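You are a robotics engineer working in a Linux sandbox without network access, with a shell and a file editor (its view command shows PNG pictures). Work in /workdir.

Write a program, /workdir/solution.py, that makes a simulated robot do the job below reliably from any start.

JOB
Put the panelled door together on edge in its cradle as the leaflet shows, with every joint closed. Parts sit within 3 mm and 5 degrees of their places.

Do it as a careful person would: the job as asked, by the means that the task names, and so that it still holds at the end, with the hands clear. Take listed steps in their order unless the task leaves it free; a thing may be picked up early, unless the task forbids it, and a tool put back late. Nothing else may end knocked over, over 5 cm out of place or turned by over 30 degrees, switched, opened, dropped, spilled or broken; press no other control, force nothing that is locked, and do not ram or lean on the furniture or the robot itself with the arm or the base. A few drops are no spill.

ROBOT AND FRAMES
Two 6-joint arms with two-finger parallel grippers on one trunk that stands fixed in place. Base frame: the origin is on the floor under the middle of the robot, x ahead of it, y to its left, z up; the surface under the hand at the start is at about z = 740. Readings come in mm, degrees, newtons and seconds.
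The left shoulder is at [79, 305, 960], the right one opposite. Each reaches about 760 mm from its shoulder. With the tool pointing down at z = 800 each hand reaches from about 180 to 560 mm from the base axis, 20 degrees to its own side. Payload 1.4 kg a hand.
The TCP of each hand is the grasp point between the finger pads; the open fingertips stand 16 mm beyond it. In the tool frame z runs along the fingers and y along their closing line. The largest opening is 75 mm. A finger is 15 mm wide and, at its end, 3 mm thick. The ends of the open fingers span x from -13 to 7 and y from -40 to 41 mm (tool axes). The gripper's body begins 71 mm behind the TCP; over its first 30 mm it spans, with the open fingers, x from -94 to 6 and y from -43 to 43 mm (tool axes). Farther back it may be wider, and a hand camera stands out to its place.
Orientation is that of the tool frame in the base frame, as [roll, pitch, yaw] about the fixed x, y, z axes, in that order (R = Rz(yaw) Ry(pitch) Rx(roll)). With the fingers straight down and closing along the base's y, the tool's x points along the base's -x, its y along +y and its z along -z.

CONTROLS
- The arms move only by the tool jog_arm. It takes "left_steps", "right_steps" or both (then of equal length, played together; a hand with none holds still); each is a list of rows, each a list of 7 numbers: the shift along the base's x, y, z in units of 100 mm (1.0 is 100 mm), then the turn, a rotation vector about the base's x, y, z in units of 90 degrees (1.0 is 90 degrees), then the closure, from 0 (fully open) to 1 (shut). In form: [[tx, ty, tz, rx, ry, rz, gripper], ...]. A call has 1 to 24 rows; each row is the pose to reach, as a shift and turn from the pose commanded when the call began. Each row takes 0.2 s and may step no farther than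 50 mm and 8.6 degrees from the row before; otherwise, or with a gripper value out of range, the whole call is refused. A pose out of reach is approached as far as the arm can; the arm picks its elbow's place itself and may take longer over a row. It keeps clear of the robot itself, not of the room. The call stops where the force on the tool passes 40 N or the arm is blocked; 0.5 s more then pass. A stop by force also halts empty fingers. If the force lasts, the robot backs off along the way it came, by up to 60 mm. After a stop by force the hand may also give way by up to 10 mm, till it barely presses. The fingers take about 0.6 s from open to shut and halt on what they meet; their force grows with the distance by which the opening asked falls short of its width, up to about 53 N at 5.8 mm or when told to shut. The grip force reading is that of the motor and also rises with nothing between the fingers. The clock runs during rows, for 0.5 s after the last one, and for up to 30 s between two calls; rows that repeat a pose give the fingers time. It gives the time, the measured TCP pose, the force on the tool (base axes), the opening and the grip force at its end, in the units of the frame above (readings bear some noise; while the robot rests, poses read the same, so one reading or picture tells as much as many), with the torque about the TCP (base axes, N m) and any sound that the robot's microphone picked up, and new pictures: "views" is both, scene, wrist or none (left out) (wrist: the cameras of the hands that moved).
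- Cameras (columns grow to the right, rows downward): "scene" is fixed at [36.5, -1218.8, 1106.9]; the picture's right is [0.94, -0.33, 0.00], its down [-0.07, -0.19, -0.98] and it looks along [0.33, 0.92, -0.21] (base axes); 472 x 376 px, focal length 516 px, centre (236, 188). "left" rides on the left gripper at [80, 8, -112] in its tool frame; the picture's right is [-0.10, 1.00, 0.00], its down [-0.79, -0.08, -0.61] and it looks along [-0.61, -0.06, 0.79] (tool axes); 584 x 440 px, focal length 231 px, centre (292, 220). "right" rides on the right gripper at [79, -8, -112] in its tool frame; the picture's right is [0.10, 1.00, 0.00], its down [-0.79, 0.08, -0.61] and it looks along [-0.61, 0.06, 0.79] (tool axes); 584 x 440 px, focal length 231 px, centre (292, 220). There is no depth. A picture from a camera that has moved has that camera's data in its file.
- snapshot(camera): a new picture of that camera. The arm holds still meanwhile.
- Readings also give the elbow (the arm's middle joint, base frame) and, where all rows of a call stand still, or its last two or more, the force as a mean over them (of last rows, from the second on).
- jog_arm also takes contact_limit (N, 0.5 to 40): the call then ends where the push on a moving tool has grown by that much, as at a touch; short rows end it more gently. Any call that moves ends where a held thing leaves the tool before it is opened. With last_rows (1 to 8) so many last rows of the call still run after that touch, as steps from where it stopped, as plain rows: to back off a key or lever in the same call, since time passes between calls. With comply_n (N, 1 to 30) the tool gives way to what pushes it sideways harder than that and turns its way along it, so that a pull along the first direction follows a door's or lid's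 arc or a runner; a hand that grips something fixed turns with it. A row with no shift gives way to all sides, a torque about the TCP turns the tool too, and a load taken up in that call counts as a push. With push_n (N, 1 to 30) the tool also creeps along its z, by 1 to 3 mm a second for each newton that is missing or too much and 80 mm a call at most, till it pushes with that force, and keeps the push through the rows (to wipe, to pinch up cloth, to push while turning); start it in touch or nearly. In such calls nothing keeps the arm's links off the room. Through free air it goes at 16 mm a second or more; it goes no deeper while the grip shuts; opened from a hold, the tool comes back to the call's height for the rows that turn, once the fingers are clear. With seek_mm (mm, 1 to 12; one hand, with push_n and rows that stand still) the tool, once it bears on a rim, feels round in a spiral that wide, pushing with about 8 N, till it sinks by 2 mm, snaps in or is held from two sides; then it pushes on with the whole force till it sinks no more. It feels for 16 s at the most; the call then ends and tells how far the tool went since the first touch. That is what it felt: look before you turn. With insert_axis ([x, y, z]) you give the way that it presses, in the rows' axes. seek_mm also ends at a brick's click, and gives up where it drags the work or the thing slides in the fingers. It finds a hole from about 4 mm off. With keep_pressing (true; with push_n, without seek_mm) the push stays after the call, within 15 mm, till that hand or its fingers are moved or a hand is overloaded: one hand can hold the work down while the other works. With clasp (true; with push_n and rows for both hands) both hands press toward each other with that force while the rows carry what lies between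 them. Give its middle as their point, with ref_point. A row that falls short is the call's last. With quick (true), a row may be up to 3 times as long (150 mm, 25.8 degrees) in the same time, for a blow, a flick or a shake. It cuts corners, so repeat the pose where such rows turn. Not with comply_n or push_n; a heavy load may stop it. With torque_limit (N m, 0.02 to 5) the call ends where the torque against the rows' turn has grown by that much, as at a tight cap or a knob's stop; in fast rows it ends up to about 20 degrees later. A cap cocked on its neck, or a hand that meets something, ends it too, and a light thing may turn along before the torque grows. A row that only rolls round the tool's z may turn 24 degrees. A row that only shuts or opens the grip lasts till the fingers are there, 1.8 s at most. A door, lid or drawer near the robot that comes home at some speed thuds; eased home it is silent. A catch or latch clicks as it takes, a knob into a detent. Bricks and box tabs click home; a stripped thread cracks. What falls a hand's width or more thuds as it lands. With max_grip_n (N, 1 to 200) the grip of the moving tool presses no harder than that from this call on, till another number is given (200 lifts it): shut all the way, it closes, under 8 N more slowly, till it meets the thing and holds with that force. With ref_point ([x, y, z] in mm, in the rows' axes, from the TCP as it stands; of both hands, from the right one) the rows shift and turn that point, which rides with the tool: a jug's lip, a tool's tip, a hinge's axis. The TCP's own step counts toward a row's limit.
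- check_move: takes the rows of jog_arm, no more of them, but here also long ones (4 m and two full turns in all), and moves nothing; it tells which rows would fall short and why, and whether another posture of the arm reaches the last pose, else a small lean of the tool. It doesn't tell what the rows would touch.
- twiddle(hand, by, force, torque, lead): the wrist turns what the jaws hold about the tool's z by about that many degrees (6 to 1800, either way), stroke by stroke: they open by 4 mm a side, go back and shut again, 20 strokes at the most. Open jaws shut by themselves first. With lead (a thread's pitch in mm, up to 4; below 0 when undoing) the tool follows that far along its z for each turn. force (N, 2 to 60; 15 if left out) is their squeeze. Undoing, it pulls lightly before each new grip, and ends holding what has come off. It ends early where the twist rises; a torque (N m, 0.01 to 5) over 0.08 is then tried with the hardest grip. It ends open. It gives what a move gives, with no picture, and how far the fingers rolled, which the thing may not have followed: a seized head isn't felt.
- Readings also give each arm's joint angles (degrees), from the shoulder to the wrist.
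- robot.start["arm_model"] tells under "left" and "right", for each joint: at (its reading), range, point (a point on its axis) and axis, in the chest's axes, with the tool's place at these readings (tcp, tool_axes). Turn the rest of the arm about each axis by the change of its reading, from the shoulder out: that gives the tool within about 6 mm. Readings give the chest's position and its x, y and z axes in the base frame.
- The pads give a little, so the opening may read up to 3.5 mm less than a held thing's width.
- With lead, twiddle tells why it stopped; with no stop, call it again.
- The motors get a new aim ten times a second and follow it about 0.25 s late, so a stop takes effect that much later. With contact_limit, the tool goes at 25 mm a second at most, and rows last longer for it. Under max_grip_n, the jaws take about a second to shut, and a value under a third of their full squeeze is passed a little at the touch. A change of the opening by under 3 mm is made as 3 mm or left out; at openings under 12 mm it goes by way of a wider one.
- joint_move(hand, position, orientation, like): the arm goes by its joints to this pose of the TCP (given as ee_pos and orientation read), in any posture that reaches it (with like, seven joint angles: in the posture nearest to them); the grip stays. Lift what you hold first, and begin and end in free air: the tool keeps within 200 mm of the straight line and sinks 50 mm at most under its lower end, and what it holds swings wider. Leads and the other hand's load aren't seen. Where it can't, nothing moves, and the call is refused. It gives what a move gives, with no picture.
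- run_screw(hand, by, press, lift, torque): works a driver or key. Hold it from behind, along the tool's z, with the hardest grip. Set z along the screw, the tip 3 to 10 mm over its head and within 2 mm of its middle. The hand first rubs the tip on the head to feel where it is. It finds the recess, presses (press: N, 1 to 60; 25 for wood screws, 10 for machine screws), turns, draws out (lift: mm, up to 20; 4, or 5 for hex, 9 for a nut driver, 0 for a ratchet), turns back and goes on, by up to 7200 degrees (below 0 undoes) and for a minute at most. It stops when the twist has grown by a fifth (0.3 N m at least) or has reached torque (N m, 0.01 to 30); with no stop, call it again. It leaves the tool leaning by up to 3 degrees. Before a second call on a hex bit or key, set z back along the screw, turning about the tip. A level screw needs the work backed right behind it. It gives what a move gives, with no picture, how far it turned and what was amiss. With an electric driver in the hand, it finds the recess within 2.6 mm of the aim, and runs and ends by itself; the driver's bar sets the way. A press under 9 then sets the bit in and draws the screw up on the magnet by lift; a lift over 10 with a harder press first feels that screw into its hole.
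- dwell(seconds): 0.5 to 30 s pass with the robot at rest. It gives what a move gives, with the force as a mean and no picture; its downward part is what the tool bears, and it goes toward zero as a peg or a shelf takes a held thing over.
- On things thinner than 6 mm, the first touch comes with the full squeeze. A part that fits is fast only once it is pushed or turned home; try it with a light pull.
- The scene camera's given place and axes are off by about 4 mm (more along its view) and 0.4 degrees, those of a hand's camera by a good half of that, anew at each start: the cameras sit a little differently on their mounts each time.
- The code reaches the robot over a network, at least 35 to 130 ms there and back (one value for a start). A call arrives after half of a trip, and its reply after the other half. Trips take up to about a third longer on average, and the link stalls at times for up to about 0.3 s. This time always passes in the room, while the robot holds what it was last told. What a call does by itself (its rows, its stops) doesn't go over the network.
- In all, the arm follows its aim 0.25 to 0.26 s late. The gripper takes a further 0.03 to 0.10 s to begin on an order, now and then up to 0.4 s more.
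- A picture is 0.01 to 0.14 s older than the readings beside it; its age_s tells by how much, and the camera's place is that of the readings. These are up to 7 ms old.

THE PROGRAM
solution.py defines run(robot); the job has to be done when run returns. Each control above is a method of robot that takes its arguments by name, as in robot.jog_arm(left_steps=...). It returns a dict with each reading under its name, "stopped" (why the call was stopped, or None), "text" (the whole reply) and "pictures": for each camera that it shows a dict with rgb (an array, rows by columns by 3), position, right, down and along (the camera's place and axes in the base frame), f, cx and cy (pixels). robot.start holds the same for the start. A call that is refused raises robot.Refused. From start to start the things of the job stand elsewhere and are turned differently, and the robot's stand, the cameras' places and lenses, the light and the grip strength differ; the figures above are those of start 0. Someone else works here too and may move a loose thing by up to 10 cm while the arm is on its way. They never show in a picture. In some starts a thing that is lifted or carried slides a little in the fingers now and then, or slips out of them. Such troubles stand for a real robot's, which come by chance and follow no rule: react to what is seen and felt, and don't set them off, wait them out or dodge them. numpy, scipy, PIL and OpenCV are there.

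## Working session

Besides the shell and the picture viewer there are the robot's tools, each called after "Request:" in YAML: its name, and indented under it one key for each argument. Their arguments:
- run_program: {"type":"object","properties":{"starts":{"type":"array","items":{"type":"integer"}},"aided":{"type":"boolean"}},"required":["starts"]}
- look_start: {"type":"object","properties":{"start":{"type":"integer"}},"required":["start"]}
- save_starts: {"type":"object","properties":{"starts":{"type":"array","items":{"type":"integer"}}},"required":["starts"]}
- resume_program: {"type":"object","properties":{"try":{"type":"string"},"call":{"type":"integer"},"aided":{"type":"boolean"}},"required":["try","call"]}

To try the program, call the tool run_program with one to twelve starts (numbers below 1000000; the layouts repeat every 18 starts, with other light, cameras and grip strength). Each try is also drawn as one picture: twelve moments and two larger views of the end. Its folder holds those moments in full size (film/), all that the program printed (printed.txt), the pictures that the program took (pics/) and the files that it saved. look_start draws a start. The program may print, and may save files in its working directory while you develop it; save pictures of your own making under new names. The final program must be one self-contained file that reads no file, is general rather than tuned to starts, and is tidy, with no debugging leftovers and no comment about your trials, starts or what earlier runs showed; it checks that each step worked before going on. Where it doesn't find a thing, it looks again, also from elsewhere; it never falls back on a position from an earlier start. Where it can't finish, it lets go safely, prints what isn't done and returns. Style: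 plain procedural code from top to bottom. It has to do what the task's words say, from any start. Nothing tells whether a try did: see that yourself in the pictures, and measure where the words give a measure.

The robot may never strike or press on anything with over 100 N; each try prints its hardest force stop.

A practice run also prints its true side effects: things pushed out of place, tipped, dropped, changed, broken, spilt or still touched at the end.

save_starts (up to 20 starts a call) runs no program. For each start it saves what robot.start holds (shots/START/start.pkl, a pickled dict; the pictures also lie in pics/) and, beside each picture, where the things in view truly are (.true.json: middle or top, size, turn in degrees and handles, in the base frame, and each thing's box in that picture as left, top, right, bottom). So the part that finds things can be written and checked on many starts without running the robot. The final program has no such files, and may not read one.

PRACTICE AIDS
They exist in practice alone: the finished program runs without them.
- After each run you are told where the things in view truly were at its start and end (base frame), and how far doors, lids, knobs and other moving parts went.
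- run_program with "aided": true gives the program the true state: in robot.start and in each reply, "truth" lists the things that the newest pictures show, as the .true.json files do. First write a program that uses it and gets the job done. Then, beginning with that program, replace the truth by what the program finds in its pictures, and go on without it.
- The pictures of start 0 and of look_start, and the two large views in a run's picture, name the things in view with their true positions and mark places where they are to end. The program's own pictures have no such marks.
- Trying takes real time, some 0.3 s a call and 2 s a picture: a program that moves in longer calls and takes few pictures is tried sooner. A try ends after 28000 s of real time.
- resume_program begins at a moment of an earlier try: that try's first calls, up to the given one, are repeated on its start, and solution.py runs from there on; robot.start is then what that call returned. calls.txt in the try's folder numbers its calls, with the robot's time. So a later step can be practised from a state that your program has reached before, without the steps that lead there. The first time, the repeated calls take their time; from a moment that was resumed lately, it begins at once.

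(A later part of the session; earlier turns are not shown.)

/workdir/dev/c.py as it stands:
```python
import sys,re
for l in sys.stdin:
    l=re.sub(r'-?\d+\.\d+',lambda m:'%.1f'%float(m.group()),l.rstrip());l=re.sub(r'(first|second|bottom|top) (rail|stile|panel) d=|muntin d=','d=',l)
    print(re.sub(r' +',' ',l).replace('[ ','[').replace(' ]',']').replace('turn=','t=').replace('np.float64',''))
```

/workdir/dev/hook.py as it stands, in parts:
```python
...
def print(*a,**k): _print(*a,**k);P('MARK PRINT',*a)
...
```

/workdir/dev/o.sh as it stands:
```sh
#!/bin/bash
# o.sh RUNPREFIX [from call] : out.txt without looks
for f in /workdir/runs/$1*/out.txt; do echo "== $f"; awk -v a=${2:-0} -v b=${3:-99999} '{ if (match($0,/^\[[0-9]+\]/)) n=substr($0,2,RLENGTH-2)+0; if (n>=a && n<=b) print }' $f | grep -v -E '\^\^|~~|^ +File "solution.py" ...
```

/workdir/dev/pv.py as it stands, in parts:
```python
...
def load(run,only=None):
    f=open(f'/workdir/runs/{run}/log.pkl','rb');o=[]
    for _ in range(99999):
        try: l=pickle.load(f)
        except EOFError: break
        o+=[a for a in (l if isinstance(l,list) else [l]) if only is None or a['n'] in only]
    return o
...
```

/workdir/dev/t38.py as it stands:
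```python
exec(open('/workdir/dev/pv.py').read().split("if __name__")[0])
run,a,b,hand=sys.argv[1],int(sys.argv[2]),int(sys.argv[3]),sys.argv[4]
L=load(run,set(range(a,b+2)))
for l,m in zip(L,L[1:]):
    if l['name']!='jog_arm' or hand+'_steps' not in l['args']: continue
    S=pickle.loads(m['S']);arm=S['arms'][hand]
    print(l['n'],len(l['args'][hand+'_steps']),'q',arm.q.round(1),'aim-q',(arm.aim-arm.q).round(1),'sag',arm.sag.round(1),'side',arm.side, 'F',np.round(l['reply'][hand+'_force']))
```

```bash
cd /workdir && cat > dev/t40.py <<'E'
exec(open('/workdir/dev/pv.py').read().split("if __name__")[0])
import glob
for run in sorted(glob.glob('/workdir/runs/03*'))+sorted(glob.glob('/workdir/runs/02[5-8]*')):
    run=run.split('/')[-1]
    try: L=load(run)
    except Exception as e: print(run,'x');continue
    t=0
    for l in L:
        r=l['reply']
        if l['name']=='jog_arm':
            x=[x[:170] for x in r['text'].split('\n') if not x.startswith(('left_','right_','chest','t:')) and 'joints allow' not in x]
            if x or r['stopped']: print(run,l['n'],[len(v) for v in l['args'].values()],'dt %.1f'%(r['t']-t),r['stopped'],x)
        t=r.get('t',t)
E
python3 dev/t40.py 2>&1 | cut -c1-260 | head -60
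```

```text
030_start36 536 [3] dt 1.4 None ['heard: thud']
031_start37 162 [14] dt 1.3 None ["left hand out of reach, approached as far as the arm can: row 3 (row 3: the arm would meet the robot's body; short by 4.0 mm and 1.0 degrees)"]
031_start39 200 [4] dt 2.4 stopped in row 4 (left hand): the arm was blocked; the commanded pose is now the measured one ['stops so far: 1', 'stopped in row 4 (left hand): the arm was blocked; the commanded pose is now the measured one']
031_start39 203 [15] dt 3.9 None ['stops so far: 1']
031_start39 206 [15] dt 4.0 None ['stops so far: 1']
031_start39 209 [15] dt 3.9 None ['stops so far: 1']
031_start39 212 [6] dt 2.2 None ['stops so far: 1']
031_start39 213 [15] dt 3.6 None ['stops so far: 1']
031_start39 214 [5] dt 1.7 None ['stops so far: 1']
031_start39 217 [2] dt 1.3 None ['stops so far: 1']
031_start39 218 [3] dt 1.4 None ['stops so far: 1']
031_start39 219 [5] dt 1.7 None ['stops so far: 1']
031_start39 220 [17] dt 4.5 None ['stops so far: 1']
031_start39 222 [16] dt 4.4 None ['stops so far: 1']
031_start39 223 [16] dt 3.9 None ['stops so far: 1']
031_start39 224 [23] dt 5.3 None ['stops so far: 1']
031_start39 225 [3] dt 1.9 None ['stops so far: 1']
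031_start39 226 [15] dt 3.7 None ['stops so far: 1']
031_start39 228 [6] dt 2.1 None ['stops so far: 1']
031_start39 229 [3] dt 1.3 None ['stops so far: 1']
031_start39 231 [6] dt 2.0 None ['stops so far: 1']
031_start39 232 [3] dt 1.4 None ['stops so far: 1']
031_start39 233 [7] dt 2.1 None ['stops so far: 1']
031_start39 235 [15] dt 4.1 None ['stops so far: 1']
031_start39 236 [14] dt 3.4 None ['stops so far: 1']
031_start39 238 [21] dt 5.6 None ['stops so far: 1']
031_start39 240 [15] dt 3.8 None ['stops so far: 1']
031_start39 243 [16] dt 4.2 None ['stops so far: 1']
031_start39 246 [16] dt 4.3 None ['stops so far: 1']
031_start39 249 [15] dt 4.0 None ['stops so far: 1']
031_start39 252 [6] dt 2.3 None ['stops so far: 1']
031_start39 253 [15] dt 3.6 None ['stops so far: 1']
031_start39 254 [5] dt 1.8 None ['stops so far: 1']
031_start39 257 [2] dt 1.4 None ['stops so far: 1']
031_start39 258 [3] dt 1.4 None ['stops so far: 1']
031_start39 259 [5] dt 1.7 None ['stops so far: 1']
031_start39 260 [13] dt 3.9 None ['stops so far: 1']
031_start39 262 [21] dt 5.1 None ['stops so far: 1']
031_start39 263 [24] dt 5.5 None ['stops so far: 1']
031_start39 264 [3] dt 2.1 None ['stops so far: 1']
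031_start39 265 [23] dt 5.4 None ['stops so far: 1']
031_start39 267 [6] dt 2.0 None ['stops so far: 1']
031_start39 268 [3] dt 1.3 None ['stops so far: 1']
031_start39 270 [5] dt 1.8 None ['stops so far: 1']
031_start39 271 [3] dt 1.3 None ['stops so far: 1']
031_start39 272 [3] dt 1.3 None ['stops so far: 1']
031_start39 273 [3] dt 1.4 None ['stops so far: 1']
031_start39 274 [8] dt 2.2 None ['stops so far: 1']
031_start39 275 [5] dt 1.7 None ['stops so far: 1']
031_start39 276 [5] dt 1.7 None ['stops so far: 1']
031_start39 277 [4] dt 1.5 None ['stops so far: 1']
031_start39 278 [24] dt 11.2 None ['stops so far: 1']
031_start39 279 [23] dt 5.3 None ['stops so far: 1']
031_start39 281 [24] dt 6.3 None ['stops so far: 1']
031_start39 282 [24] dt 5.5 None ['stops so far: 1']
031_start39 284 [20] dt 5.0 None ['stops so far: 1']
031_start39 286 [18] dt 4.8 None ['stops so far: 1']
031_start39 288 [19] dt 4.7 None ['stops so far: 1']
031_start39 291 [21] dt 5.1 None ['stops so far: 1']
031_start39 294 [21] dt 5.1 None ['stops so far: 1']
```

```bash
cd /workdir && grep -l joint_move dev/*.py runs/*/calls.txt 2>/dev/null | head; grep -n joint_move dev/*.py | cut -c1-200 | head; python3 dev/t38.py 031_start39 195 300 left | cut -c1-175 | awk 'NR<12 || NR%3==0' | head -24; python3 dev/t40.py 2>&1 | grep -v "\['stops so far: [0-9]*'\]" | cut -c1-260 | head -30
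```

```text
runs/020_start35/calls.txt
196 6 q [ 59.8  52.2  71.7   3.6 144.4  29.2] aim-q [-0.3 -1.3 -1.6  1.5 -0.5  0.1] sag [-0.1  0.3 -0.6  0.1  0.4  0.1] side [-1. -1. -1.  1. -1.  1.] F [-2.  3.  0.]
197 5 q [ 59.7  52.3  70.5   5.  144.7  29.5] aim-q [-0.3 -2.6 -1.7 -1.6  0.8  0.3] sag [-0.1  0.3 -0.6  0.1  0.4  0.1] side [-1. -1. -1.  1. -1.  1.] F [-2.  4.  1.]
200 4 q [ 59.8  51.9  69.9   4.5 145.1  29.1] aim-q [0. 0. 0. 0. 0. 0.] sag [-0.1  0.3 -0.6  0.1  0.4  0.1] side [-1. -1. -1.  1. -1.  1.] F [-1.  1.  1.]
203 15 q [ 59.9  51.9  72.7   2.6 145.2  28.3] aim-q [-0.3  1.5  1.3 -2.8 -0.8 -0.4] sag [-0.1  0.3 -0.6  0.1  0.4  0.1] side [-1.  1.  1. -1. -1. -1.] F [-2. -1.  4.]
206 15 q [ 59.8  51.8  73.3   1.1 144.4  27.9] aim-q [-0.3  1.4  1.  -2.4 -1.   0. ] sag [-0.1  0.3 -0.6  0.1  0.4  0.1] side [-1.  1.  1. -1. -1. -1.] F [-2. -2.  5.]
209 15 q [ 59.7  53.5  73.3   0.8 143.7  29.1] aim-q [-0.2  2.4  2.2  5.1 -2.7 -0.5] sag [-0.1  0.3 -0.6  0.1  0.4  0.1] side [-1.  1.  1. -1. -1.  1.] F [-0. -1.  6.]
212 6 q [ 60.   53.6  73.5   0.4 144.5  28.9] aim-q [ 0.1  2.7  2.1  0.9 -0.9 -1.2] sag [-0.1  0.3 -0.6  0.1  0.4  0.1] side [ 1.  1.  1. -1.  1. -1.] F [-2.  2.  7.]
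213 15 q [ 60.4  53.9  74.   -0.7 145.2  28.2] aim-q [-0.1  5.7  3.6  8.1 -4.9 -0.6] sag [-0.1  0.3 -0.6  0.1  0.4  0.1] side [-1. -1.  1. -1. -1. -1.] F [-2.  1. 14.]
214 5 q [ 60.2  53.8  73.8  -1.  145.6  28.5] aim-q [-0.4  0.3  1.2  1.1 -2.2 -0.7] sag [-0.1  0.3 -0.6  0.1  0.4  0.1] side [-1. -1.  1. -1. -1. -1.] F [ 0. -3.  4.]
217 2 q [ 60.2  53.7  73.7  -0.9 145.7  28.7] aim-q [-0.1  0.2 -0.6  0.2  0.2  0. ] sag [-0.1  0.3 -0.6  0.1  0.4  0.1] side [-1. -1.  1. -1. -1. -1.] F [-2.  3.  0.]
218 3 q [ 60.2  53.8  73.6  -0.1 145.7  28.8] aim-q [-0.1  0.2 -0.5 -0.5  0.2 -0.1] sag [-0.1  0.3 -0.6  0.1  0.4  0.1] side [ 1. -1.  1.  1.  1.  1.] F [-2.  2.  1.]
219 5 q [ 62.5  51.6  77.2   2.9 147.7  32.1] aim-q [ 0.4 -2.1  1.  -0.5  1.1 -0. ] sag [-0.1  0.3 -0.6  0.1  0.4  0.1] side [-1. -1. -1.  1. -1.  1.] F [ 4. -6. -1.]
223 16 q [-46.   -6.3 101.3  71.7  93.4  -1. ] aim-q [-0.3 -1.6  0.3  1.4 -0.9  0.1] sag [ 0.1 -0.5 -0.7  0.5  0.2  0.7] side [-1. -1.  1.  1. -1. -1.] F [3. 1. 3.]
278 24 q [21.8 23.1 91.3  2.5 86.  24.6] aim-q [ 0.6  1.  -1.5 -2.7 -0.1  1.7] sag [ 0.1 -0.4 -0.7  0.2 -0.3  1. ] side [ 1.  1.  1. -1.  1.  1.] F [-6.  1. -0.]
282 24 q [-46.8  -6.1 101.1  71.3  93.1  -1.5] aim-q [-0.3 -1.8  0.2  1.6 -0.1  0.2] sag [-0.  -0.4 -0.7  0.2 -0.6  0.9] side [-1. -1.  1.  1.  1. -1.] F [3. 2. 2.]
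030_start36 536 [3] dt 1.4 None ['heard: thud']
031_start37 162 [14] dt 1.3 None ["left hand out of reach, approached as far as the arm can: row 3 (row 3: the arm would meet the robot's body; short by 4.0 mm and 1.0 degrees)"]
031_start39 200 [4] dt 2.4 stopped in row 4 (left hand): the arm was blocked; the commanded pose is now the measured one ['stops so far: 1', 'stopped in row 4 (left hand): the arm was blocked; the commanded pose is now the measured one']
031_start44 301 [17] dt 5.1 stopped in row 17 (right hand): the arm was blocked; the commanded pose is now the measured one ['stops so far: 1', 'stopped in row 17 (right hand): the arm was blocked; the commanded pose is now the measured one']
031_start49 139 [14] dt 1.3 None ["left hand out of reach, approached as far as the arm can: row 3 (row 3: the arm would meet the robot's body; short by 12.0 mm and 3.0 degrees)"]
031_start49 229 [14] dt 1.3 None ["right hand out of reach, approached as far as the arm can: row 3 (row 3: the arm would meet the robot's body; short by 6.0 mm and 1.0 degrees)"]
031_start49 392 [14] dt 1.2 None ["left hand out of reach, approached as far as the arm can: row 3 (row 3: the arm would meet the robot's body; short by 10.0 mm and 2.0 degrees)"]
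031_start49 486 [7] dt 2.0 None ['heard: thud, thud']
025_start31 73 [5] dt 1.8 None ['the right forearm leant on something, up to 5 N']
027_start31 273 [5] dt 1.8 None ['the right forearm leant on something, up to 7 N']
027_start31 274 [6] dt 1.8 None ['the right forearm leant on something, up to 10 N']
027_start31 275 [6] dt 1.7 None ['the right forearm leant on something, up to 12 N']
027_start31 276 [6] dt 1.8 None ['the right forearm leant on something, up to 14 N']
027_start31 278 [9] dt 2.6 None ['the right forearm leant on something, up to 25 N']
027_start31 279 [11] dt 2.8 None ['the right forearm leant on something, up to 27 N']
027_start31 280 [11] dt 2.7 None ['the right forearm leant on something, up to 27 N']
027_start31 281 [12] dt 3.0 None ['the right forearm leant on something, up to 27 N']
027_start31 282 [3] dt 1.4 None ['the right forearm leant on something, up to 27 N']
027_start31 283 [7] dt 1.9 None ['the right forearm leant on something, up to 27 N']
027_start31 285 [21] dt 5.8 None ['the right forearm leant on something, up to 8 N']
028_start31 305 [14] dt 1.5 None ["left hand out of reach, approached as far as the arm can: row 4 (row 4: the arm would meet the robot's body; short by 9.0 mm and 2.0 degrees)"]
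028_start31 309 [16] dt 1.7 None ["left hand out of reach, approached as far as the arm can: row 1 (row 1: the arm would meet the robot's body; short by 26.0 mm and 6.0 degrees)"]
028_start31 313 [17] dt 1.3 None ["left hand out of reach, approached as far as the arm can: row 1 (row 1: the arm would meet the robot's body; short by 32.0 mm and 6.0 degrees)"]
028_start31 328 [14] dt 0.8 None ["left hand out of reach, approached as far as the arm can: row 1 (row 1: the arm would meet the robot's body; short by 6.0 mm and 1.0 degrees)"]
028_start31 332 [15] dt 2.4 None ["left hand out of reach, approached as far as the arm can: row 1 (row 1: the arm would meet the robot's body; short by 24.0 mm and 4.0 degrees)"]
028_start31 333 [3] dt 0.8 None ["left hand out of reach, approached as far as the arm can: row 1 (row 1: the arm would meet the robot's body; short by 5.0 mm and 2.0 degrees)"]
028_start31 336 [16] dt 2.3 None ["left hand out of reach, approached as far as the arm can: row 1 (row 1: the arm would meet the robot's body; short by 39.0 mm and 6.0 degrees)"]
028_start31 337 [3] dt 0.8 None ["left hand out of reach, approached as far as the arm can: row 1 (row 1: the arm would meet the robot's body; short by 12.0 mm and 2.0 degrees)"]
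028_start31 340 [8] dt 4.1 stopped in row 8 (left hand): the arm was blocked; the commanded pose is now the measured one ['stops so far: 1', 'stopped in row 8 (left hand): the arm was blocked; the commanded pose is now the measured one']
```

```bash
cd /workdir && grep -n joint_move runs/020_start35/calls.txt | head; grep -n joint_move -r old/*/ old/*.py 2>/dev/null | cut -c1-260 | head -5; ls runs/020_start35; python3 - <<'E'
exec(open('/workdir/dev/pv.py').read().split("if __name__")[0])
try:
    for l in load('020_start35'):
        if l['name']=='joint_move': print(l['n'],l['args'],l['reply']['text'][:900]);break
except Exception as e: print(e)
E
```

```text
192:192 281.4 s joint_move
206:206 306.7 s joint_move
217:217 327.1 s joint_move
231:231 361.9 s joint_move
calls.txt
film
film.png
out.txt
pics
printed.txt
solution.py
state_235.pkl
state_98.pkl
[Errno 2] No such file or directory: '/workdir/runs/020_start35/log.pkl'
```

```bash
cd /workdir && grep -E 'MARK|plan|STOP|TRACE|CHECK' runs/031_start44/out.txt | cut -c1-150 | head -60
```

```text
[27] MARK sorted t=52.5 cpu=4 real=25 checks=16
[27] plan bottom stile l c0.5 p0,10 dir-19/0 h0
[38] MARK fetched bottom stile t=74.5 cpu=5 real=33 checks=22
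[106] MARK PRINT Trying again: the bottom stile doesn't go in.
[106] TRACE put_in:1709 < run:1806
[115] plan bottom stile l c0.0 p2,12 dir-86/11u h0
[115] MARK fetched bottom stile t=180.2 cpu=13 real=124 checks=70
[148] MARK checked 1 0.0/0.1 t=238.5 cpu=16 real=175 checks=91
[151] plan first rail rl c6.1 p0,39 dir-0/60 h0
[162] MARK fetched first rail t=271.9 cpu=19 real=190 checks=100
[177] MARK handed t=303.8 cpu=21 real=214 checks=109
[198] MARK checked 2 0.0/0.0 t=343.4 cpu=24 real=247 checks=120
[206] plan second rail rl c6.0 p-0,11 dir-0/60 h0
[215] MARK fetched second rail t=383.8 cpu=27 real=265 checks=130
[232] MARK handed t=419.3 cpu=27 real=288 checks=141
[268] MARK checked 3 0.2/0.2 t=477.1 cpu=30 real=335 checks=157
[271] plan muntin r c0.9 p0,-17 dir-0/70 h0
[281] MARK fetched muntin t=506.0 cpu=31 real=346 checks=165
[301] STOPPED stopped in row 17 (right hand): the arm was blocked; the commanded pose is now the measured one
[311] MARK checked 4 0.5/0.5 t=558.8 cpu=35 real=384 checks=180
[314] plan first panel rlr c10.6 p0,52 dir90/95 h60
[336] MARK freed True [ 594.93 -176.19  739.65] [-21.     1.76 116.67]
[337] MARK fetched first panel t=624.1 cpu=41 real=413 checks=200
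[352] MARK handed t=660.6 cpu=43 real=433 checks=209
[359] MARK PRINT Trying again: the right hand didn't get the first panel.
[359] TRACE hand_over:1495 < run:1804
[367] plan first panel ----NONE----
[367] MARK PRINT Trying again: no hand can bring the first panel to its place.
[367] TRACE fetch:1473 < run:1802
[374] plan first panel ----NONE----
[374] MARK PRINT Trying again: no hand can bring the first panel to its place.
[374] TRACE fetch:1473 < run:1802
[381] plan first panel lr c7.1 p0,66 dir90/100 h60
[381] MARK fetched first panel t=703.5 cpu=46 real=456 checks=226
[386] MARK PRINT Trying again: the right hand didn't get the first panel.
[386] TRACE hand_over:1495 < run:1804
[394] plan first panel lr c6.7 p0,52 dir90/95 h60
[394] MARK fetched first panel t=727.8 cpu=48 real=469 checks=234
[411] MARK handed t=761.6 cpu=50 real=487 checks=245
[545] MARK checked 3 -0.1/-0.1 t=945.2 cpu=62 real=614 checks=294
[610] MARK PRINT Trying again: I can't find the first panel and the muntin.
[610] TRACE survey:1064 < find_missing:1124 < fetch:1466 < run:1802
[618] MARK PRINT Not in place: muntin, first panel, second panel, top stile.
[618] MARK end t=1076.9 cpu=68 real=666 checks=336
```

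```bash
cd /workdir && cat dev/t3.py && (timeout 500 python3 dev/t3.py 0 1 2 3 4 5 6 7 8 > /tmp/p1.txt 2>&1 & timeout 500 python3 dev/t3.py 9 10 11 12 13 14 15 16 17 > /tmp/p2.txt 2>&1; wait; cat /tmp/p1.txt /tmp/p2.txt | cut -c1-330)
```

```text
exec(open('/workdir/dev/base.py').read())
def world(s):
    st=pickle.load(open(f'/workdir/shots/{s}/start.pkl','rb'));W=truth_world(s)
    S=new_state(SimpleNamespace(start=st));take_readings(S,st)
    for n,T in W.items(): define(S,n,T,(.5,.5,.2,.2,.2,.4))
    A=apply(W['bottom stile'],[(0,140,0),(0,-140,0)])
    x=max(CR[s][0]+280,*[p[0]+40 for p in A if abs(p[1]-CR[s][1]-40)<230],0)
    define(S,'leaflet',pose(rot(30*EY),(x,CR[s][1]+60,740)),(1,1,.2,.2,.2,.4))
    S.left_end=max(corners(S,n)[:,1].max() for n in STILES)+80
    return S
def desc(o,goal=pose()):
    if not o: return '----NONE----'
    c=o.cost;hs=o.hand[0]
    while o.then: o=o.then;hs+=o.hand[0]
    g=inv(o.flip)@o.grasp;T=goal@g;z=T[:3,2]
    return f"{hs} c{c:.1f} p{g[1,3]:.0f},{g[2,3]:.0f} dir{np.degrees(np.arctan2(z[1],z[0])):.0f}/{np.degrees(np.arccos(-z[2])):.0f}{'u' if T[2,0]>.01 else ''} h{o.height:.0f}"
if __name__=='__main__':
  for s in map(int,sys.argv[1].split(',')) if len(sys.argv)>1 else range(18):
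    S=world(s);o=[];t=time.time()
    for n in SEATS:
        o.append(desc(plan_part(S,n),seat(S,n)));define(S,n,seat(S,n),.1)
    print(s,CR[s],f'{time.time()-t:.0f}s',' | '.join(o),flush=True)
0 (470, -30) 4s l c2.3 p0,10 dir-90/40 h0 | r c0.2 p0,-17 dir0/70 h0 | rl c7.0 p-0,11 dir-0/60 h0 | r c0.4 p0,-17 dir-0/75 h0 | r c3.6 p20,52 dir90/60 h24 | r c2.8 p10,52 dir90/60 h12 | l c3.2 p18,3 dir-90/45 h0
9 (420, -30) 6s l c1.2 p0,10 dir-90/15 h0 | r c1.1 p0,-17 dir0/80 h0 | rl c6.4 p-0,25 dir-0/65 h0 | rl c6.0 p0,11 dir0/60 h0 | r c4.2 p10,36 dir90/45 h24 | ----NONE---- | l c1.7 p0,3 dir-90/35 h0
```

```bash
cd /workdir && (timeout 500 python3 dev/t3.py 0,1,2,3,4,5,6,7,8 > /tmp/p1.txt 2>&1 & timeout 500 python3 dev/t3.py 9,10,11,12,13,14,15,16,17 > /tmp/p2.txt 2>&1; wait; cat /tmp/p1.txt /tmp/p2.txt | sed 's/ h0//g; s/dir-0/dir0/g; s/dir//g' | cut -c1-330)
```

```text
0 (470, -30) 4s l c2.3 p0,10 -90/40 | r c0.2 p0,-17 0/70 | rl c7.0 p-0,11 0/60 | r c0.4 p0,-17 0/75 | r c3.6 p20,52 90/60 h24 | r c2.8 p10,52 90/60 h12 | l c3.2 p18,3 -90/45
1 (370, 70) 5s l c0.1 p0,3 -90/0 | r c1.6 p0,-17 0/70 | rl c6.1 p-0,39 0/65 | r c1.5 p-0,-45 0/70 | r c3.3 p40,52 90/60 h36 | r c0.3 p0,52 90/45 | l c1.0 p0,3 -90/20
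2 (470, 70) 6s l c0.5 p0,3 -90/0 | r c1.2 p0,-17 0/75 | rl c5.8 p-0,25 0/65 | rl c6.0 p0,11 0/60 | r c5.2 p10,66 90/75 h60 | r c2.5 p0,52 90/60 h12 | l c2.0 p0,3 -90/35
3 (470, -30) 4s l c1.9 p0,10 -90/30 | r c0.5 p0,-17 0/75 | rl c6.4 p-0,25 0/65 | r c1.8 p0,-3 0/85 | r c3.6 p20,52 90/60 h24 | r c5.4 p0,52 90/75 h36 | l c3.2 p18,3 -90/45
4 (420, 170) 5s l c0.1 p0,3 -90/0 | rl c5.8 p0,-3 0/60 | rl c5.8 p-0,25 0/65 | l c5.9 p0,53 0/65 | r c5.2 p10,66 90/75 h60 | r c1.6 p0,52 90/60 h12 | l c1.7 p0,3 -90/30
5 (470, 170) 5s l c2.1 p0,10 -90/40 | l c4.7 p0,-45 0/70 | rl c5.8 p-0,25 0/65 | r c2.9 p0,25 0/95 | lr c8.2 p-0,66 90/95 h48 | r c2.6 p0,52 90/70 h24 | l c3.3 p0,3 -90/35
6 (470, 120) 5s l c1.3 p0,10 -90/20 | r c2.7 p0,11 0/90 | rl c5.8 p-0,25 0/65 | rl c6.0 p0,11 0/60 | r c6.7 p10,66 90/75 h60 | r c2.7 p0,52 90/70 h24 | l c2.2 p0,3 -90/35
7 (520, 170) 5s l c0.4 p0,3 -90/0 | rl c6.0 p0,-3 0/65 | rl c5.8 p-0,25 0/65 | r c0.9 p0,-17 0/80 | ----NONE---- | lr c7.9 p-10,66 90/85 h24 | lr c10.6 p-36,10 90/70
8 (520, 170) 6s l c0.4 p0,3 -90/0 | rl c7.0 p0,-45 0/70 | rl c6.3 p-0,25 0/55 | r c0.9 p0,-17 0/80 | rlr c10.7 p-10,66 90/100 h60 | r c3.5 p0,66 90/90 h36 | lr c10.6 p-54,10 90/70
9 (420, -30) 6s l c1.2 p0,10 -90/15 | r c1.1 p0,-17 0/80 | rl c6.4 p-0,25 0/65 | rl c6.0 p0,11 0/60 | r c4.2 p10,36 90/45 h24 | ----NONE---- | l c1.7 p0,3 -90/35
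10 (470, 20) 5s l c1.3 p0,10 -90/15 | rl c5.0 p0,-17 0/75 | rl c5.9 p-0,25 0/65 | r c0.4 p0,-17 0/75 | ----NONE---- | ----NONE---- | l c2.7 p0,10 -90/40
11 (520, -30) 5s r c2.3 p0,10 90/35 | r c0.2 p0,-17 0/70 | rl c6.9 p-0,25 0/65 | r c3.7 p0,11 0/90 | ----NONE---- | ----NONE---- | l c5.5 p18,10 -90/55
12 (470, 20) 5s l c1.3 p0,10 -90/15 | r c0.4 p0,-17 0/70 | rl c5.9 p-0,25 0/65 | r c0.2 p0,-17 0/70 | r c4.1 p30,66 90/70 h24 | r c2.4 p-10,52 90/60 h12 | l c2.7 p0,10 -90/40
13 (370, -30) 6s l c0.3 p0,3 -90/0 | rl c6.7 p0,39 0/60 | rl c6.7 p-0,25 0/60 | rl c5.8 p0,39 0/60 | rl c4.1 p-0,52 -90/45 | r c0.7 p0,52 90/45 | l c1.2 p0,3 -90/25
14 (470, 70) 4s l c0.5 p0,3 -90/0 | r c1.2 p0,-17 0/75 | rl c5.8 p-0,25 0/65 | r c0.2 p0,-17 0/70 | ----NONE---- | ----NONE---- | l c2.0 p0,3 -90/35
15 (420, 120) 5s l c0.1 p0,3 -90/0 | r c2.9 p0,-17 0/80 | rl c5.8 p-0,25 0/65 | r c0.8 p0,-17 0/75 | r c4.2 p20,66 90/70 h36 | r c1.3 p0,52 90/60 h12 | l c1.4 p0,3 -90/30
16 (420, 120) 6s l c0.1 p0,3 -90/0 | r c2.9 p0,-17 0/80 | rl c5.8 p-0,25 0/65 | r c0.4 p0,-17 0/65 | l c6.3 p-40,52 -90/60 h36 | lr c5.7 p0,66 90/60 | l c1.4 p0,3 -90/30
17 (370, 120) 5s l c0.1 p0,3 -90/0 | r c3.6 p0,-17 0/75 | rl c6.0 p-0,39 0/65 | rl c6.5 p0,11 0/70 | r c3.0 p20,52 90/60 h24 | lr c4.4 p-0,52 90/45 | l c1.0 p0,3 -90/20
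```

```bash
cd /workdir && dev/o.sh 031_start44 411 546 | python3 dev/c.py | grep -v 'press' | cut -c1-135 | head -70
```

```text
== /workdir/runs/031_start44/out.txt
[411] MARK handed t=761.6 cpu=50 real=487 checks=245
[416] REFIT first panel 0.0>0.8 [-0.1 -3.2 6.8] [0.3 -0.1 -0.]
[417] poke [0. 0. 0. 0. 0. 0.] d=-2.8 -4.1 144.8 t=-1.2 1.0 -0.3 F=-1 -0 1 w=10.6
[419] watch d=-5.0 -0.5 144.8 t=-1.3 1.2 0.0 F=-1 -0 1 w=10.6 tips 1.4,0.4 1.5,-0.5 0.5,-0.1
[422] watch d=-6.6 -1.1 142.9 t=-1.4 1.3 0.3 F=-1 0 3 w=10.6 tips -4.8,0.7 -4.3,-0.5 -2.0,-0.0
[425] REFIT first panel 0.3>0.6 [0.1 -2.1 -0.1] [-0.1 -0.1 -0.1]
[425] watch d=-16.6 -11.4 111.4 t=-4.8 5.3 0.4 F=3 3 -0 w=10.6 tips 1.4,-0.2 1.2,0.6 0.8,0.1
[428] watch d=-14.7 -10.6 112.5 t=-4.6 5.8 0.1 F=3 3 -0 w=10.6 tips 2.1,0.8 1.4,0.6 0.4,0.2
[431] watch d=-14.3 -13.0 118.7 t=-4.3 5.6 0.3 F=1 1 0 w=10.6 tips 2.2,1.1 1.6,0.8 0.6,0.3
[431] TRIAL fir d=-5.0 -0.5 144.8 t=-1.3 1.2 0.0 tips 1.4,0.4 1.5,-0.5 0.5,-0.1 rocks 4 False z=122.5
[432] watch d=-20.1 -17.4 145.1 t=-6.2 7.9 0.3 F=-3 -2 -4 w=10.6 tips 0.0,0.0 0.0,0.0 0.0,0.0
[435] watch d=-17.7 -16.2 171.1 t=-5.0 6.3 0.2 F=-1 -1 -4 w=10.6 tips 1.8,1.2 1.3,-0.1 0.2,0.1
[437] watch d=-17.5 -16.0 171.1 t=-5.0 6.3 0.1 F=-1 -1 -4 w=10.6 tips 1.8,1.2 1.1,0.0 0.2,0.2
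[438] poke [6.1 0.1 0. 1.3 -1.2 -0.] d=1.0 -1.7 144.9 t=0.2 -0.2 0.0 F=1 1 2 w=10.6
[440] watch d=-0.4 -2.6 147.7 t=0.1 -0.2 0.3 F=1 1 2 w=10.6 tips 0.9,0.9 -0.2,-1.2 -0.3,0.1
[443] watch d=-2.9 -0.2 144.2 t=-0.1 0.3 0.7 F=5 5 4 w=10.6 tips 2.1,0.9 1.4,-0.0 0.8,0.1
[446] watch d=-2.7 -4.5 109.2 t=-2.2 2.5 -1.0 F=1 2 -1 w=10.6 tips 0.0,1.8 -0.8,-0.9 -1.4,-0.1
[446] TRIAL fir d=-0.4 -2.6 147.7 t=0.1 -0.2 0.3 tips 0.9,0.9 -0.2,-1.2 -0.3,0.1 rocks 2 True z=111.1
[449] watch d=-1.6 -2.9 107.2 t=-1.5 1.6 -0.8 F=4 4 0 w=10.6 tips -0.0,0.7 -0.1,-2.5 -0.5,0.2
[450] watch d=-2.1 -7.8 140.0 t=-3.3 2.8 -1.0 F=-1 -1 -4 w=10.6 tips 0.0,0.0 0.0,0.0 0.0,0.0
[452] REFIT first panel 0.0>0.7 [0.3 1.5 23.7] [2.5 -0.8 0.1]
[453] REFIT first panel 0.2>0.7 [-0.6 -0.3 -26.7] [0. 0.1 0.1]
[453] watch d=1.9 -2.5 169.2 t=0.4 0.5 -1.2 F=-2 -1 -4 w=10.6 tips 1.8,0.6 -0.3,0.1 -0.3,0.1
[455] watch d=2.1 -2.2 169.4 t=0.5 0.5 -1.0 F=-2 -1 -4 w=10.6 tips 1.7,0.7 -0.2,0.1 -0.2,0.1
[456] poke [3.6 3. 0. 1.3 -1.1 -0.1] d=7.3 3.4 141.6 t=1.3 -1.4 -0.6 F=8 7 3 w=10.6
[458] watch d=3.0 3.8 144.0 t=1.4 -1.1 0.1 F=8 7 3 w=10.6 tips 0.3,1.1 -0.1,0.3 -0.1,0.3
[461] watch d=-3.5 -0.1 144.4 t=-0.3 0.6 0.1 F=5 5 4 w=10.6 tips -0.6,0.8 -1.6,0.2 -1.6,0.2
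[464] watch d=-13.4 -9.5 116.2 t=-4.1 4.5 -0.2 F=-0 0 -1 w=10.6 tips 1.3,0.4 -0.2,0.8 0.3,0.2
[467] watch d=-17.7 -12.3 111.4 t=-4.8 5.8 -0.2 F=2 2 -0 w=10.6 tips 2.5,-0.7 0.4,-0.0 0.4,-0.0
[470] watch d=-16.7 -12.4 116.3 t=-4.3 5.7 0.2 F=2 2 -0 w=10.6 tips 2.0,1.3 0.3,-0.0 0.4,0.3
[470] TRIAL fir d=3.0 3.8 144.0 t=1.4 -1.1 0.1 tips 0.3,1.1 -0.1,0.3 -0.1,0.3 rocks 4 False z=120.0
[471] watch d=-22.1 -16.2 165.1 t=-4.7 6.3 0.2 F=-10 -9 -4 w=10.6 tips 0.0,0.0 0.0,0.0 0.0,0.0
[473] watch d=-22.0 -17.4 164.7 t=-4.8 6.3 0.1 F=-10 -9 -4 w=10.6 tips 1.7,1.3 0.2,0.3 0.2,0.3
[474] poke [3.8 0.1 0. 0.8 -0.8 -0.2] d=-3.7 -4.3 128.3 t=-1.5 1.6 0.1 F=3 3 1 w=10.6
[476] watch d=-3.3 -4.0 129.8 t=-1.3 1.5 -0.1 F=3 3 1 w=10.6 tips 0.8,0.2 -0.1,0.3 0.0,0.3
[476] TRIAL fir d=-3.3 -4.0 129.8 t=-1.3 1.5 -0.1 tips 0.8,0.2 -0.1,0.3 0.0,0.3 rocks 0 True z=130.9
[479] watch d=-4.9 -5.8 123.5 t=-1.9 2.1 -0.3 F=3 3 0 w=10.6 tips 1.1,1.3 0.2,-0.5 -0.2,0.2
[480] watch d=-10.1 -10.0 152.5 t=-3.1 3.5 -0.3 F=-4 -3 -4 w=10.6 tips 0.0,0.0 0.0,0.0 0.0,0.0
[482] watch d=-10.6 -10.9 151.0 t=-3.1 3.6 -0.4 F=-4 -3 -4 w=10.6 tips 1.8,1.3 0.4,0.3 0.4,0.3
[483] poke [4.3 1.6 0. 1.1 -1.1 -0.2] d=1.4 0.1 131.2 t=0.0 0.1 -0.3 F=5 4 1 w=10.6
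[485] watch d=-0.0 -0.5 131.7 t=0.0 0.1 -0.1 F=5 4 1 w=10.6 tips -0.7,-0.2 -0.6,0.2 -0.5,0.2
[485] TRIAL fir d=-0.0 -0.5 131.7 t=0.0 0.1 -0.1 tips -0.7,-0.2 -0.6,0.2 -0.5,0.2 rocks 0 True z=131.7
[488] watch d=-2.3 -3.1 127.9 t=-0.9 1.0 -0.1 F=-5 -5 -2 w=10.6 tips -2.0,-1.5 -1.5,0.4 -1.4,0.4
[489] watch d=-4.0 -7.2 150.2 t=-2.2 1.4 -0.1 F=-5 -4 -4 w=10.6 tips 0.0,0.0 0.0,0.0 0.0,0.0
[491] watch d=-4.1 -7.9 149.7 t=-2.1 1.4 -0.3 F=-5 -4 -4 w=10.6 tips -2.3,0.0 -2.3,0.0 -2.4,0.0
[492] poke [5.9 3.4 0. 1. -1.2 -0.1] d=2.0 -1.6 131.7 t=-1.1 0.5 -0.4 F=3 3 1 w=10.6
[494] watch d=2.1 -2.5 133.4 t=-0.9 0.5 -0.5 F=3 3 1 w=10.6 tips -1.1,0.0 -1.1,0.0 -1.1,0.0
[494] TRIAL fir d=2.1 -2.5 133.4 t=-0.9 0.5 -0.5 tips -1.1,0.0 -1.1,0.0 -1.1,0.0 rocks 0 True z=134.2
[497] watch d=-2.9 -6.6 116.5 t=-2.4 2.2 -0.6 F=8 7 -2 w=10.6 tips -0.4,0.2 1.3,2.6 -1.0,0.3
[498] watch d=-9.2 -10.4 164.4 t=-3.1 3.1 -0.4 F=-9 -8 -3 w=10.6 tips 0.0,0.0 0.0,0.0 0.0,0.0
[500] watch d=-8.7 -11.6 165.9 t=-3.1 3.1 -0.6 F=-9 -8 -3 w=10.6 tips -1.6,-0.0 -1.6,-0.0 -1.6,-0.0
[501] poke [4.9 3.5 0. 1.7 -1.7 0.1] d=-1.5 -1.0 113.9 t=-1.3 1.3 -0.4 F=7 7 -0 w=10.6
[503] watch d=-4.4 1.2 114.3 t=-1.0 1.6 0.2 F=7 7 -0 w=10.6 tips -1.5,0.4 0.1,1.3 -0.8,0.3
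[503] TRIAL fir d=-4.4 1.2 114.3 t=-1.0 1.6 0.2 tips -1.5,0.4 0.1,1.3 -0.8,0.3 rocks 0 True z=115.2
[506] watch d=-11.1 -5.0 94.4 t=-2.9 3.3 0.4 F=9 9 -2 w=10.6 tips -0.4,0.0 -0.4,0.0 -0.3,0.0
[507] watch d=-13.0 -9.7 164.8 t=-3.3 3.6 0.2 F=-9 -8 -3 w=10.6 tips 0.0,0.0 0.0,0.0 0.0,0.0
[509] watch d=-13.5 -9.5 165.3 t=-3.5 3.4 0.2 F=-9 -8 -3 w=10.6 tips -1.2,-0.0 -1.2,-0.0 -1.3,-0.0
[510] poke [7.6 2. 0. 1.9 -2.1 0.1] d=-2.9 -2.2 111.4 t=-1.7 1.3 0.0 F=7 7 -1 w=10.6
[512] watch d=-2.7 -2.6 112.7 t=-1.4 1.1 -0.1 F=7 7 -1 w=10.6 tips 1.1,-0.1 -0.0,0.0 -0.0,0.0
[512] TRIAL fir d=-2.7 -2.6 112.7 t=-1.4 1.1 -0.1 tips 1.1,-0.1 -0.0,0.0 -0.0,0.0 rocks 0 True z=113.9
[515] watch d=-6.5 -5.7 100.4 t=-2.2 2.4 0.0 F=8 7 -1 w=10.6 tips -1.1,0.0 -1.1,0.0 -1.1,0.0
[516] watch d=-11.3 -9.9 156.8 t=-3.1 3.4 -0.0 F=-8 -6 -3 w=10.6 tips 0.0,0.0 0.0,0.0 0.0,0.0
[518] watch d=-11.4 -10.5 158.3 t=-3.1 3.4 -0.1 F=-8 -6 -3 w=10.6 tips -1.1,0.0 -1.2,0.0 -1.2,0.0
[519] poke [0. 0. 0. 0. 0. 0.] d=-6.2 -6.7 118.6 t=-3.0 3.1 -0.5 F=6 5 0 w=10.6
[521] watch d=-5.6 -7.0 120.6 t=-2.8 2.9 -0.8 F=6 5 0 w=10.6 tips 0.6,-0.0 0.1,-0.1 -0.1,-0.0
[524] watch d=-6.5 -6.8 107.5 t=-2.7 2.8 -0.5 F=2 3 0 w=10.6 tips -1.1,0.0 -1.0,0.0 -1.0,0.0
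[527] watch d=-5.1 -5.8 97.6 t=-2.1 2.2 -0.5 F=2 3 1 w=10.6 tips -1.1,0.0 -1.1,0.0 -1.1,0.0
[530] watch d=-3.9 -5.2 84.0 t=-1.8 1.8 -0.4 F=0 1 1 w=10.6 tips -1.1,0.0 -1.1,0.0 -1.1,0.0
[533] watch d=-3.3 -5.0 61.3 t=-1.9 1.9 -0.4 F=0 1 1 w=10.6 tips -1.2,0.0 -1.2,0.0 -1.2,0.0
```

```bash
cd /workdir && LOOK=1 dev/o.sh 031_start44 337 411 | python3 dev/c.py | grep -v 'press' | sed -E 's/(cradle|holder|botile|topile|firail|secail|muntin|secnel):[0-9]+\/[0-9.]+ ?//g' | cut -c1-135 | head -60; dev/o.sh 031_start44 38 148 | python3 dev/c.py | cut -c1-110 | head -50
```

```text
== /workdir/runs/031_start44/out.txt
[337] REFIT first panel 0.5>0.7 [0.1 11.3 -0.] [0.4 -0.1 0.1]
[337] look right firnel:36/0.7 
[337] MARK fetched first panel t=624.1 cpu=41 real=413 checks=200
[342] look left firnel:31/0.5
[346] look left firnel:39/0.3
[348] hold first panel left True F=-3 4 -1 w=10.6
[351] REFIT first panel 0.1>0.7 [-0.3 -14.3 0.4] [14. 0.6 -0.3]
[351] look right firnel:50/0.7 
[352] MARK handed t=660.6 cpu=43 real=433 checks=209
[356] REFIT first panel 0.4>0.6 [0.1 8.6 -1.6] [-9. 0.2 -0.1]
[356] look right firnel:29/0.6 
[359] look right firnel:92/0.6 
[359] hold first panel right False F=3 -1 -0 w=28.7
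[359] MARK PRINT Trying again: the right hand didn't get the first panel.
[359] TRACE hand_over:1495 < run:1804
[363] look right firnel:38/0.5 
[367] REFIT first panel 0.3>0.6 [-0.1 -13.2 -0.2] [-2.3 0.1 0.4]
[367] look left firnel:40/0.6 
[367] plan first panel ----NONE----
[367] MARK PRINT Trying again: no hand can bring the first panel to its place.
[367] TRACE fetch:1473 < run:1802
[371] look right LOST holder
[374] look left firnel:33/0.6 
[374] plan first panel ----NONE----
[374] MARK PRINT Trying again: no hand can bring the first panel to its place.
[374] TRACE fetch:1473 < run:1802
[378] look right LOST holder
[381] look left firnel:31/0.6 
[381] plan first panel lr c7.1 p0,66 dir90/100 h60
[381] MARK fetched first panel t=703.5 cpu=46 real=456 checks=226
[386] REFIT first panel 0.4>0.6 [-0.6 20.6 0.4] [-2.8 -0.1 -0.9]
[386] look right firnel:82/0.6 
[386] hold first panel right False F=0 -0 2 w=29.4
[386] MARK PRINT Trying again: the right hand didn't get the first panel.
[386] TRACE hand_over:1495 < run:1804
[390] look right firnel:78/0.6 
[394] REFIT first panel 0.3>0.7 [0.1 -17.2 -22.6] [-2.1 -0.3 0.7]
[394] look left firnel:74/0.7 
[394] plan first panel lr c6.7 p0,52 dir90/95 h60
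[394] MARK fetched first panel t=727.8 cpu=48 real=469 checks=234
[399] look right firnel:75/0.5 
[404] look right firnel:86/0.4 
[406] hold first panel right True F=5 -2 -0 w=10.6
[409] look left firnel:55/0.5 
[411] MARK handed t=761.6 cpu=50 real=487 checks=245
== /workdir/runs/031_start44/out.txt
[38] MARK fetched bottom stile t=74.5 cpu=5 real=33 checks=22
[46] place d=3.6 -7.6 41.8 t=-3.1 -16.3 0.1 F=-2 -0 1 w=19.8
[48] watch d=3.3 -7.8 41.7 t=-3.1 -16.4 0.1 F=-2 -0 1 w=19.8
[50] place d=2.9 -7.9 37.0 t=-3.0 -16.2 -0.0 F=-1 -0 1 w=19.8
[52] watch d=1.5 -6.9 36.0 t=-2.9 -16.1 0.1 F=-1 -0 1 w=19.8
[53] press [0. 0. -1.] d=1.1 -7.2 26.5 t=-2.9 -15.9 -0.1 F=-1 -1 2 w=19.8
[54] press [0. 6. -0.5] d=1.0 -3.9 25.1 t=-3.0 -16.2 -0.3 F=4 -11 1 w=19.8
[55] press [0. 5. -2.] d=1.1 -1.3 20.8 t=-1.3 -15.5 -0.1 F=-6 -2 4 w=19.8
[56] press [-2. 3. -2.] d=1.2 -2.8 21.0 t=-1.3 -16.0 -0.0 F=6 -4 4 w=19.8
[57] press [-2. 1. -2.] d=-0.7 -5.1 14.5 t=-1.0 -0.4 -0.1 F=-5 2 3 w=19.8
[58] press [0. 0. -6.] d=0.8 -5.3 9.1 t=-1.4 -0.2 -0.1 F=-8 2 11 w=19.8
[60] watch d=0.0 -6.1 11.2 t=-4.6 -0.2 0.1 F=-8 2 11 w=19.8
[61] press [0. 0. 0.] d=-0.4 -5.9 25.7 t=-4.4 0.4 -0.2 F=0 -0 -4 w=19.8
[61] watch d=-0.4 -5.9 25.7 t=-4.4 0.4 -0.2 F=0 -0 -4 w=19.8
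[62] press [0. 0. 3.] d=2.3 -5.4 38.3 t=-4.1 0.3 -0.2 F=1 -1 -3 w=19.8
[64] watch d=1.6 -4.2 37.2 t=-4.0 0.2 -0.2 F=1 -1 -3 w=19.8
[68] place d=1.1 -6.4 36.0 t=-2.7 -15.6 -0.2 F=1 1 -4 w=19.8
[70] watch d=-0.5 -6.0 33.9 t=-2.4 -15.4 -0.3 F=1 1 -4 w=19.8
[71] place d=2.3 -8.5 35.5 t=-2.7 -16.0 -0.4 F=1 -0 -3 w=19.8
[73] watch d=2.1 -7.3 34.7 t=-2.7 -16.0 -0.4 F=1 -0 -3 w=19.8
[74] press [0. 0. -1.] d=2.2 -9.5 30.5 t=-3.2 -16.3 -0.4 F=1 -0 1 w=19.8
[75] press [0. 6. -0.5] d=-0.3 2.1 28.2 t=-2.5 -16.6 -0.2 F=4 -10 -0 w=19.8
[76] press [0. 5. -2.] d=0.2 4.5 23.8 t=-0.6 -15.7 -0.3 F=-6 -1 3 w=19.8
[77] press [-2. 3. -2.] d=0.1 3.4 23.6 t=0.1 -16.5 -0.1 F=4 -3 6 w=19.8
[78] press [-2. 1. -2.] d=-1.5 0.0 20.9 t=0.3 -0.4 -0.6 F=-5 3 3 w=19.8
[79] press [0. 0. -6.] d=1.3 -2.6 13.8 t=-1.2 -0.5 -0.5 F=-5 2 10 w=19.8
[80] REFIT bottom stile 0.5>0.5 [0. -0.1 1.4] [-3.3 -0. 0.2]
[81] REFIT bottom stile 0.4>0.6 [0. -0.1 -0.4] [0.3 0.1 -0.1]
[81] watch d=-0.5 -1.6 13.3 t=-5.5 -0.1 -0.3 F=-5 2 10 w=19.8
[82] press [0. 0. 0.] d=-1.1 -2.2 35.1 t=-5.4 0.1 -0.4 F=-0 0 -4 w=19.8
[82] watch d=-1.1 -2.2 35.1 t=-5.4 0.1 -0.4 F=-0 0 -4 w=19.8
[83] press [0. 0. 3.] d=2.9 -3.3 48.1 t=-5.9 -0.9 -0.4 F=0 0 -4 w=19.8
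[85] watch d=3.1 -3.1 47.4 t=-6.1 -1.0 -0.3 F=0 0 -4 w=19.8
[86] place d=2.4 -7.3 39.6 t=-3.6 -16.0 -0.2 F=6 -3 -2 w=19.8
[88] watch d=0.9 -8.0 38.7 t=-3.3 -16.1 -0.0 F=6 -3 -2 w=19.8
[92] place d=2.1 -7.2 36.0 t=-3.0 -16.0 -0.1 F=-5 2 -1 w=19.8
[94] watch d=0.2 -6.0 35.4 t=-2.7 -15.9 -0.1 F=-5 2 -1 w=19.8
[95] press [0. 0. -1.] d=1.1 -6.3 26.9 t=-2.6 -15.7 -0.1 F=0 -1 1 w=19.8
[96] press [0. 6. -0.5] d=0.2 -3.5 25.6 t=-2.9 -16.3 -0.3 F=4 -11 1 w=19.8
[97] press [0. 5. -2.] d=0.6 -1.0 21.2 t=-1.2 -15.6 0.0 F=-7 -1 4 w=19.8
[98] press [-2. 3. -2.] d=0.9 -2.1 21.6 t=-0.7 -16.2 0.1 F=6 -5 3 w=19.8
[99] press [-2. 1. -2.] d=-0.2 -4.9 16.4 t=-0.4 -0.9 -0.1 F=-5 2 3 w=19.8
[100] press [0. 0. -6.] d=1.5 -5.5 10.6 t=-1.2 -0.2 -0.1 F=-9 4 9 w=19.8
[102] watch d=0.1 -5.7 11.2 t=-4.6 -0.1 0.0 F=-9 4 9 w=19.8
[103] press [0. 0. 0.] d=-0.3 -5.7 26.2 t=-4.4 0.4 -0.1 F=1 -0 -4 w=19.8
[103] watch d=-0.3 -5.7 26.2 t=-4.4 0.4 -0.1 F=1 -0 -4 w=19.8
[104] press [0. 0. 3.] d=-1.1 -5.5 39.5 t=-4.4 0.6 -0.3 F=-1 -0 -4 w=19.8
[106] watch d=-0.8 -4.9 39.2 t=-4.5 0.3 -0.1 F=-1 -0 -4 w=19.8
[106] MARK PRINT Trying again: the bottom stile doesn't go in.
```

```bash
cd /workdir && python3 dev/t38.py 031_start44 50 58 left; python3 dev/t38.py 031_start44 92 100 left; dev/o.sh 031_start44 115 148 | python3 dev/c.py | cut -c1-110 | head -20; python3 dev/pv.py 031_start44 337,342,346,351,356,359,367,386,394 3 0.8
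```

```text
50 3 q [ 23.3  38.4  92.9  28.8  92.9 -67.5] aim-q [-0.4  1.  -0.  -0.9 -0.3 -0.4] sag [-0.1  0.1 -0.6 -0.2  0.3  0.1] side [-1.  1.  1. -1. -1. -1.] F [-1. -0.  2.]
53 5 q [ 23.4  39.4  93.7  27.4  92.8 -67.6] aim-q [-0.2  1.4  0.2 -1.1 -0.4 -0.2] sag [-0.1  0.1 -0.6 -0.2  0.3  0.1] side [-1. -1.  1. -1. -1. -1.] F [-1. -0.  3.]
54 6 q [ 22.9  38.9  95.   26.2  93.2 -68.2] aim-q [-3.  -0.5  1.6  2.7  5.2 -1.6] sag [-0.1  0.1 -0.6 -0.2  0.3  0.1] side [ 1.  1. -1.  1.  1.  1.] F [  3. -11.   1.]
55 6 q [ 23.6  40.5  93.2  27.7  94.6 -67.6] aim-q [-1.6  2.4  0.2  3.3  7.6  0. ] sag [-0.1  0.1 -0.6 -0.2  0.3  0.1] side [ 1. -1.  1. -1.  1.  1.] F [-6. -2.  4.]
56 5 q [ 23.9  40.2  93.9  27.   94.8 -67.3] aim-q [-0.4  0.5  2.3  3.7  4.1  1.1] sag [-0.1  0.1 -0.6 -0.2  0.3  0.1] side [-1.  1. -1.  1. -1. -1.] F [ 5. -5.  5.]
57 10 q [ 21.3  54.2  67.4  54.1  88.3 -69.1] aim-q [-0.3  2.4 -0.1  4.6  0.6  0.3] sag [-0.1  0.1 -0.6 -0.2  0.3  0.1] side [-1.  1.  1. -1.  1. -1.] F [-6.  1.  3.]
58 8 q [ 21.1  55.1  66.9  53.4  88.  -69.3] aim-q [-0.4  3.9  1.5 -2.2  0.9 -0.3] sag [-0.1  0.1 -0.6 -0.2  0.3  0.1] side [-1.  1.  1. -1.  1. -1.] F [-8.  1. 11.]
92 3 q [ 25.9  41.9  87.8  34.4 100.5 -64.8] aim-q [-0.1  0.7 -1.1  0.3  1.4 -0.2] sag [ 0.1 -0.2 -0.5 -0.1  0.8  0.2] side [-1.  1. -1.  1.  1. -1.] F [-6.  3. -2.]
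95 5 q [ 25.9  43.   88.2  33.1 100.3 -64.8] aim-q [-0.   0.9  0.7 -1.4  0.   0.1] sag [ 0.1 -0.2 -0.5 -0.1  0.8  0.2] side [-1. -1.  1. -1. -1. -1.] F [ 1. -1.  1.]
96 6 q [ 25.6  42.   90.2  31.4 100.7 -65.2] aim-q [-2.8 -0.7  1.7  2.9  5.1 -1.4] sag [ 0.1 -0.2 -0.5 -0.1  0.8  0.2] side [ 1.  1. -1.  1.  1.  1.] F [  3. -11.   1.]
97 6 q [ 26.2  44.   88.2  33.  102.1 -64.4] aim-q [-1.4  2.3  0.1  3.5  7.5  0.1] sag [ 0.1 -0.2 -0.5 -0.1  0.8  0.2] side [ 1. -1.  1. -1.  1.  1.] F [-6. -2.  5.]
98 5 q [ 26.6  43.8  88.6  32.5 102.7 -64. ] aim-q [-0.3  0.1  2.4  3.7  3.6  1. ] sag [ 0.1 -0.2 -0.5 -0.1  0.8  0.2] side [-1.  1. -1.  1. -1. -1.] F [ 6. -4.  3.]
99 10 q [ 24.   58.   61.2  59.4  95.8 -66.3] aim-q [-0.3  2.2 -0.   4.4 -0.1  0.2] sag [ 0.1 -0.2 -0.5 -0.1  0.8  0.2] side [-1.  1. -1. -1. -1. -1.] F [-5.  2.  3.]
100 8 q [ 23.6  59.3  60.1  59.2  94.8 -66.8] aim-q [-0.2  3.6  0.9 -2.9 -0.6 -0.1] sag [ 0.1 -0.2 -0.5 -0.1  0.8  0.2] side [-1.  1. -1. -1. -1. -1.] F [-10.   4.   9.]
== /workdir/runs/031_start44/out.txt
[115] plan bottom stile l c0.0 p2,12 dir-86/11u h0
[115] MARK fetched bottom stile t=180.2 cpu=13 real=124 checks=70
[124] place d=1.7 -6.2 39.6 t=-2.9 -16.2 0.2 F=-6 -0 -0 w=19.8
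[126] watch d=2.7 -4.0 40.6 t=-2.6 -16.2 0.5 F=-6 -0 -0 w=19.8
[128] place d=2.5 -5.8 34.4 t=-2.7 -15.9 0.1 F=-4 0 -0 w=19.8
[130] watch d=3.6 -4.3 34.6 t=-2.8 -16.1 0.0 F=-4 0 -0 w=19.8
[131] press [0. 0. -1.] d=3.9 -5.6 27.0 t=-2.9 -16.1 0.0 F=-0 0 3 w=19.8
[132] press [0. 6. -0.5] d=1.3 2.0 24.2 t=-2.1 -16.1 -0.4 F=4 -8 0 w=19.8
[133] press [0. 5. -2.] d=2.1 3.0 23.1 t=-1.7 -16.2 -0.3 F=-2 -2 5 w=19.8
[134] press [-2. 3. -2.] d=0.6 1.6 22.0 t=-1.2 -16.4 -0.2 F=5 -1 2 w=19.8
[135] press [-2. 1. -2.] d=-1.7 -1.5 18.5 t=-0.7 -0.3 -0.4 F=-5 1 4 w=19.8
[136] press [0. 0. -6.] d=-0.3 0.9 -1.1 t=0.1 0.1 -0.3 F=-5 -1 6 w=19.8
[138] watch d=-0.2 1.1 0.0 t=0.0 0.1 -0.1 F=-5 -1 6 w=19.8
[139] press [0. 0. -4.] d=0.4 1.9 -0.1 t=0.1 0.1 0.0 F=2 -1 7 w=19.8
[140] press [-0. -0. -12.] d=0.6 0.5 -0.6 t=-0.1 0.1 -0.1 F=-3 0 14 w=19.8
[141] press [0. 0. -2.] d=-0.2 1.0 -1.5 t=0.3 0.2 -0.1 F=1 0 3 w=19.8
[143] watch d=-0.1 0.6 0.3 t=0.1 0.0 -0.1 F=1 0 3 w=19.8
[148] MARK checked 1 0.0/0.1 t=238.5 cpu=16 real=175 checks=91
```

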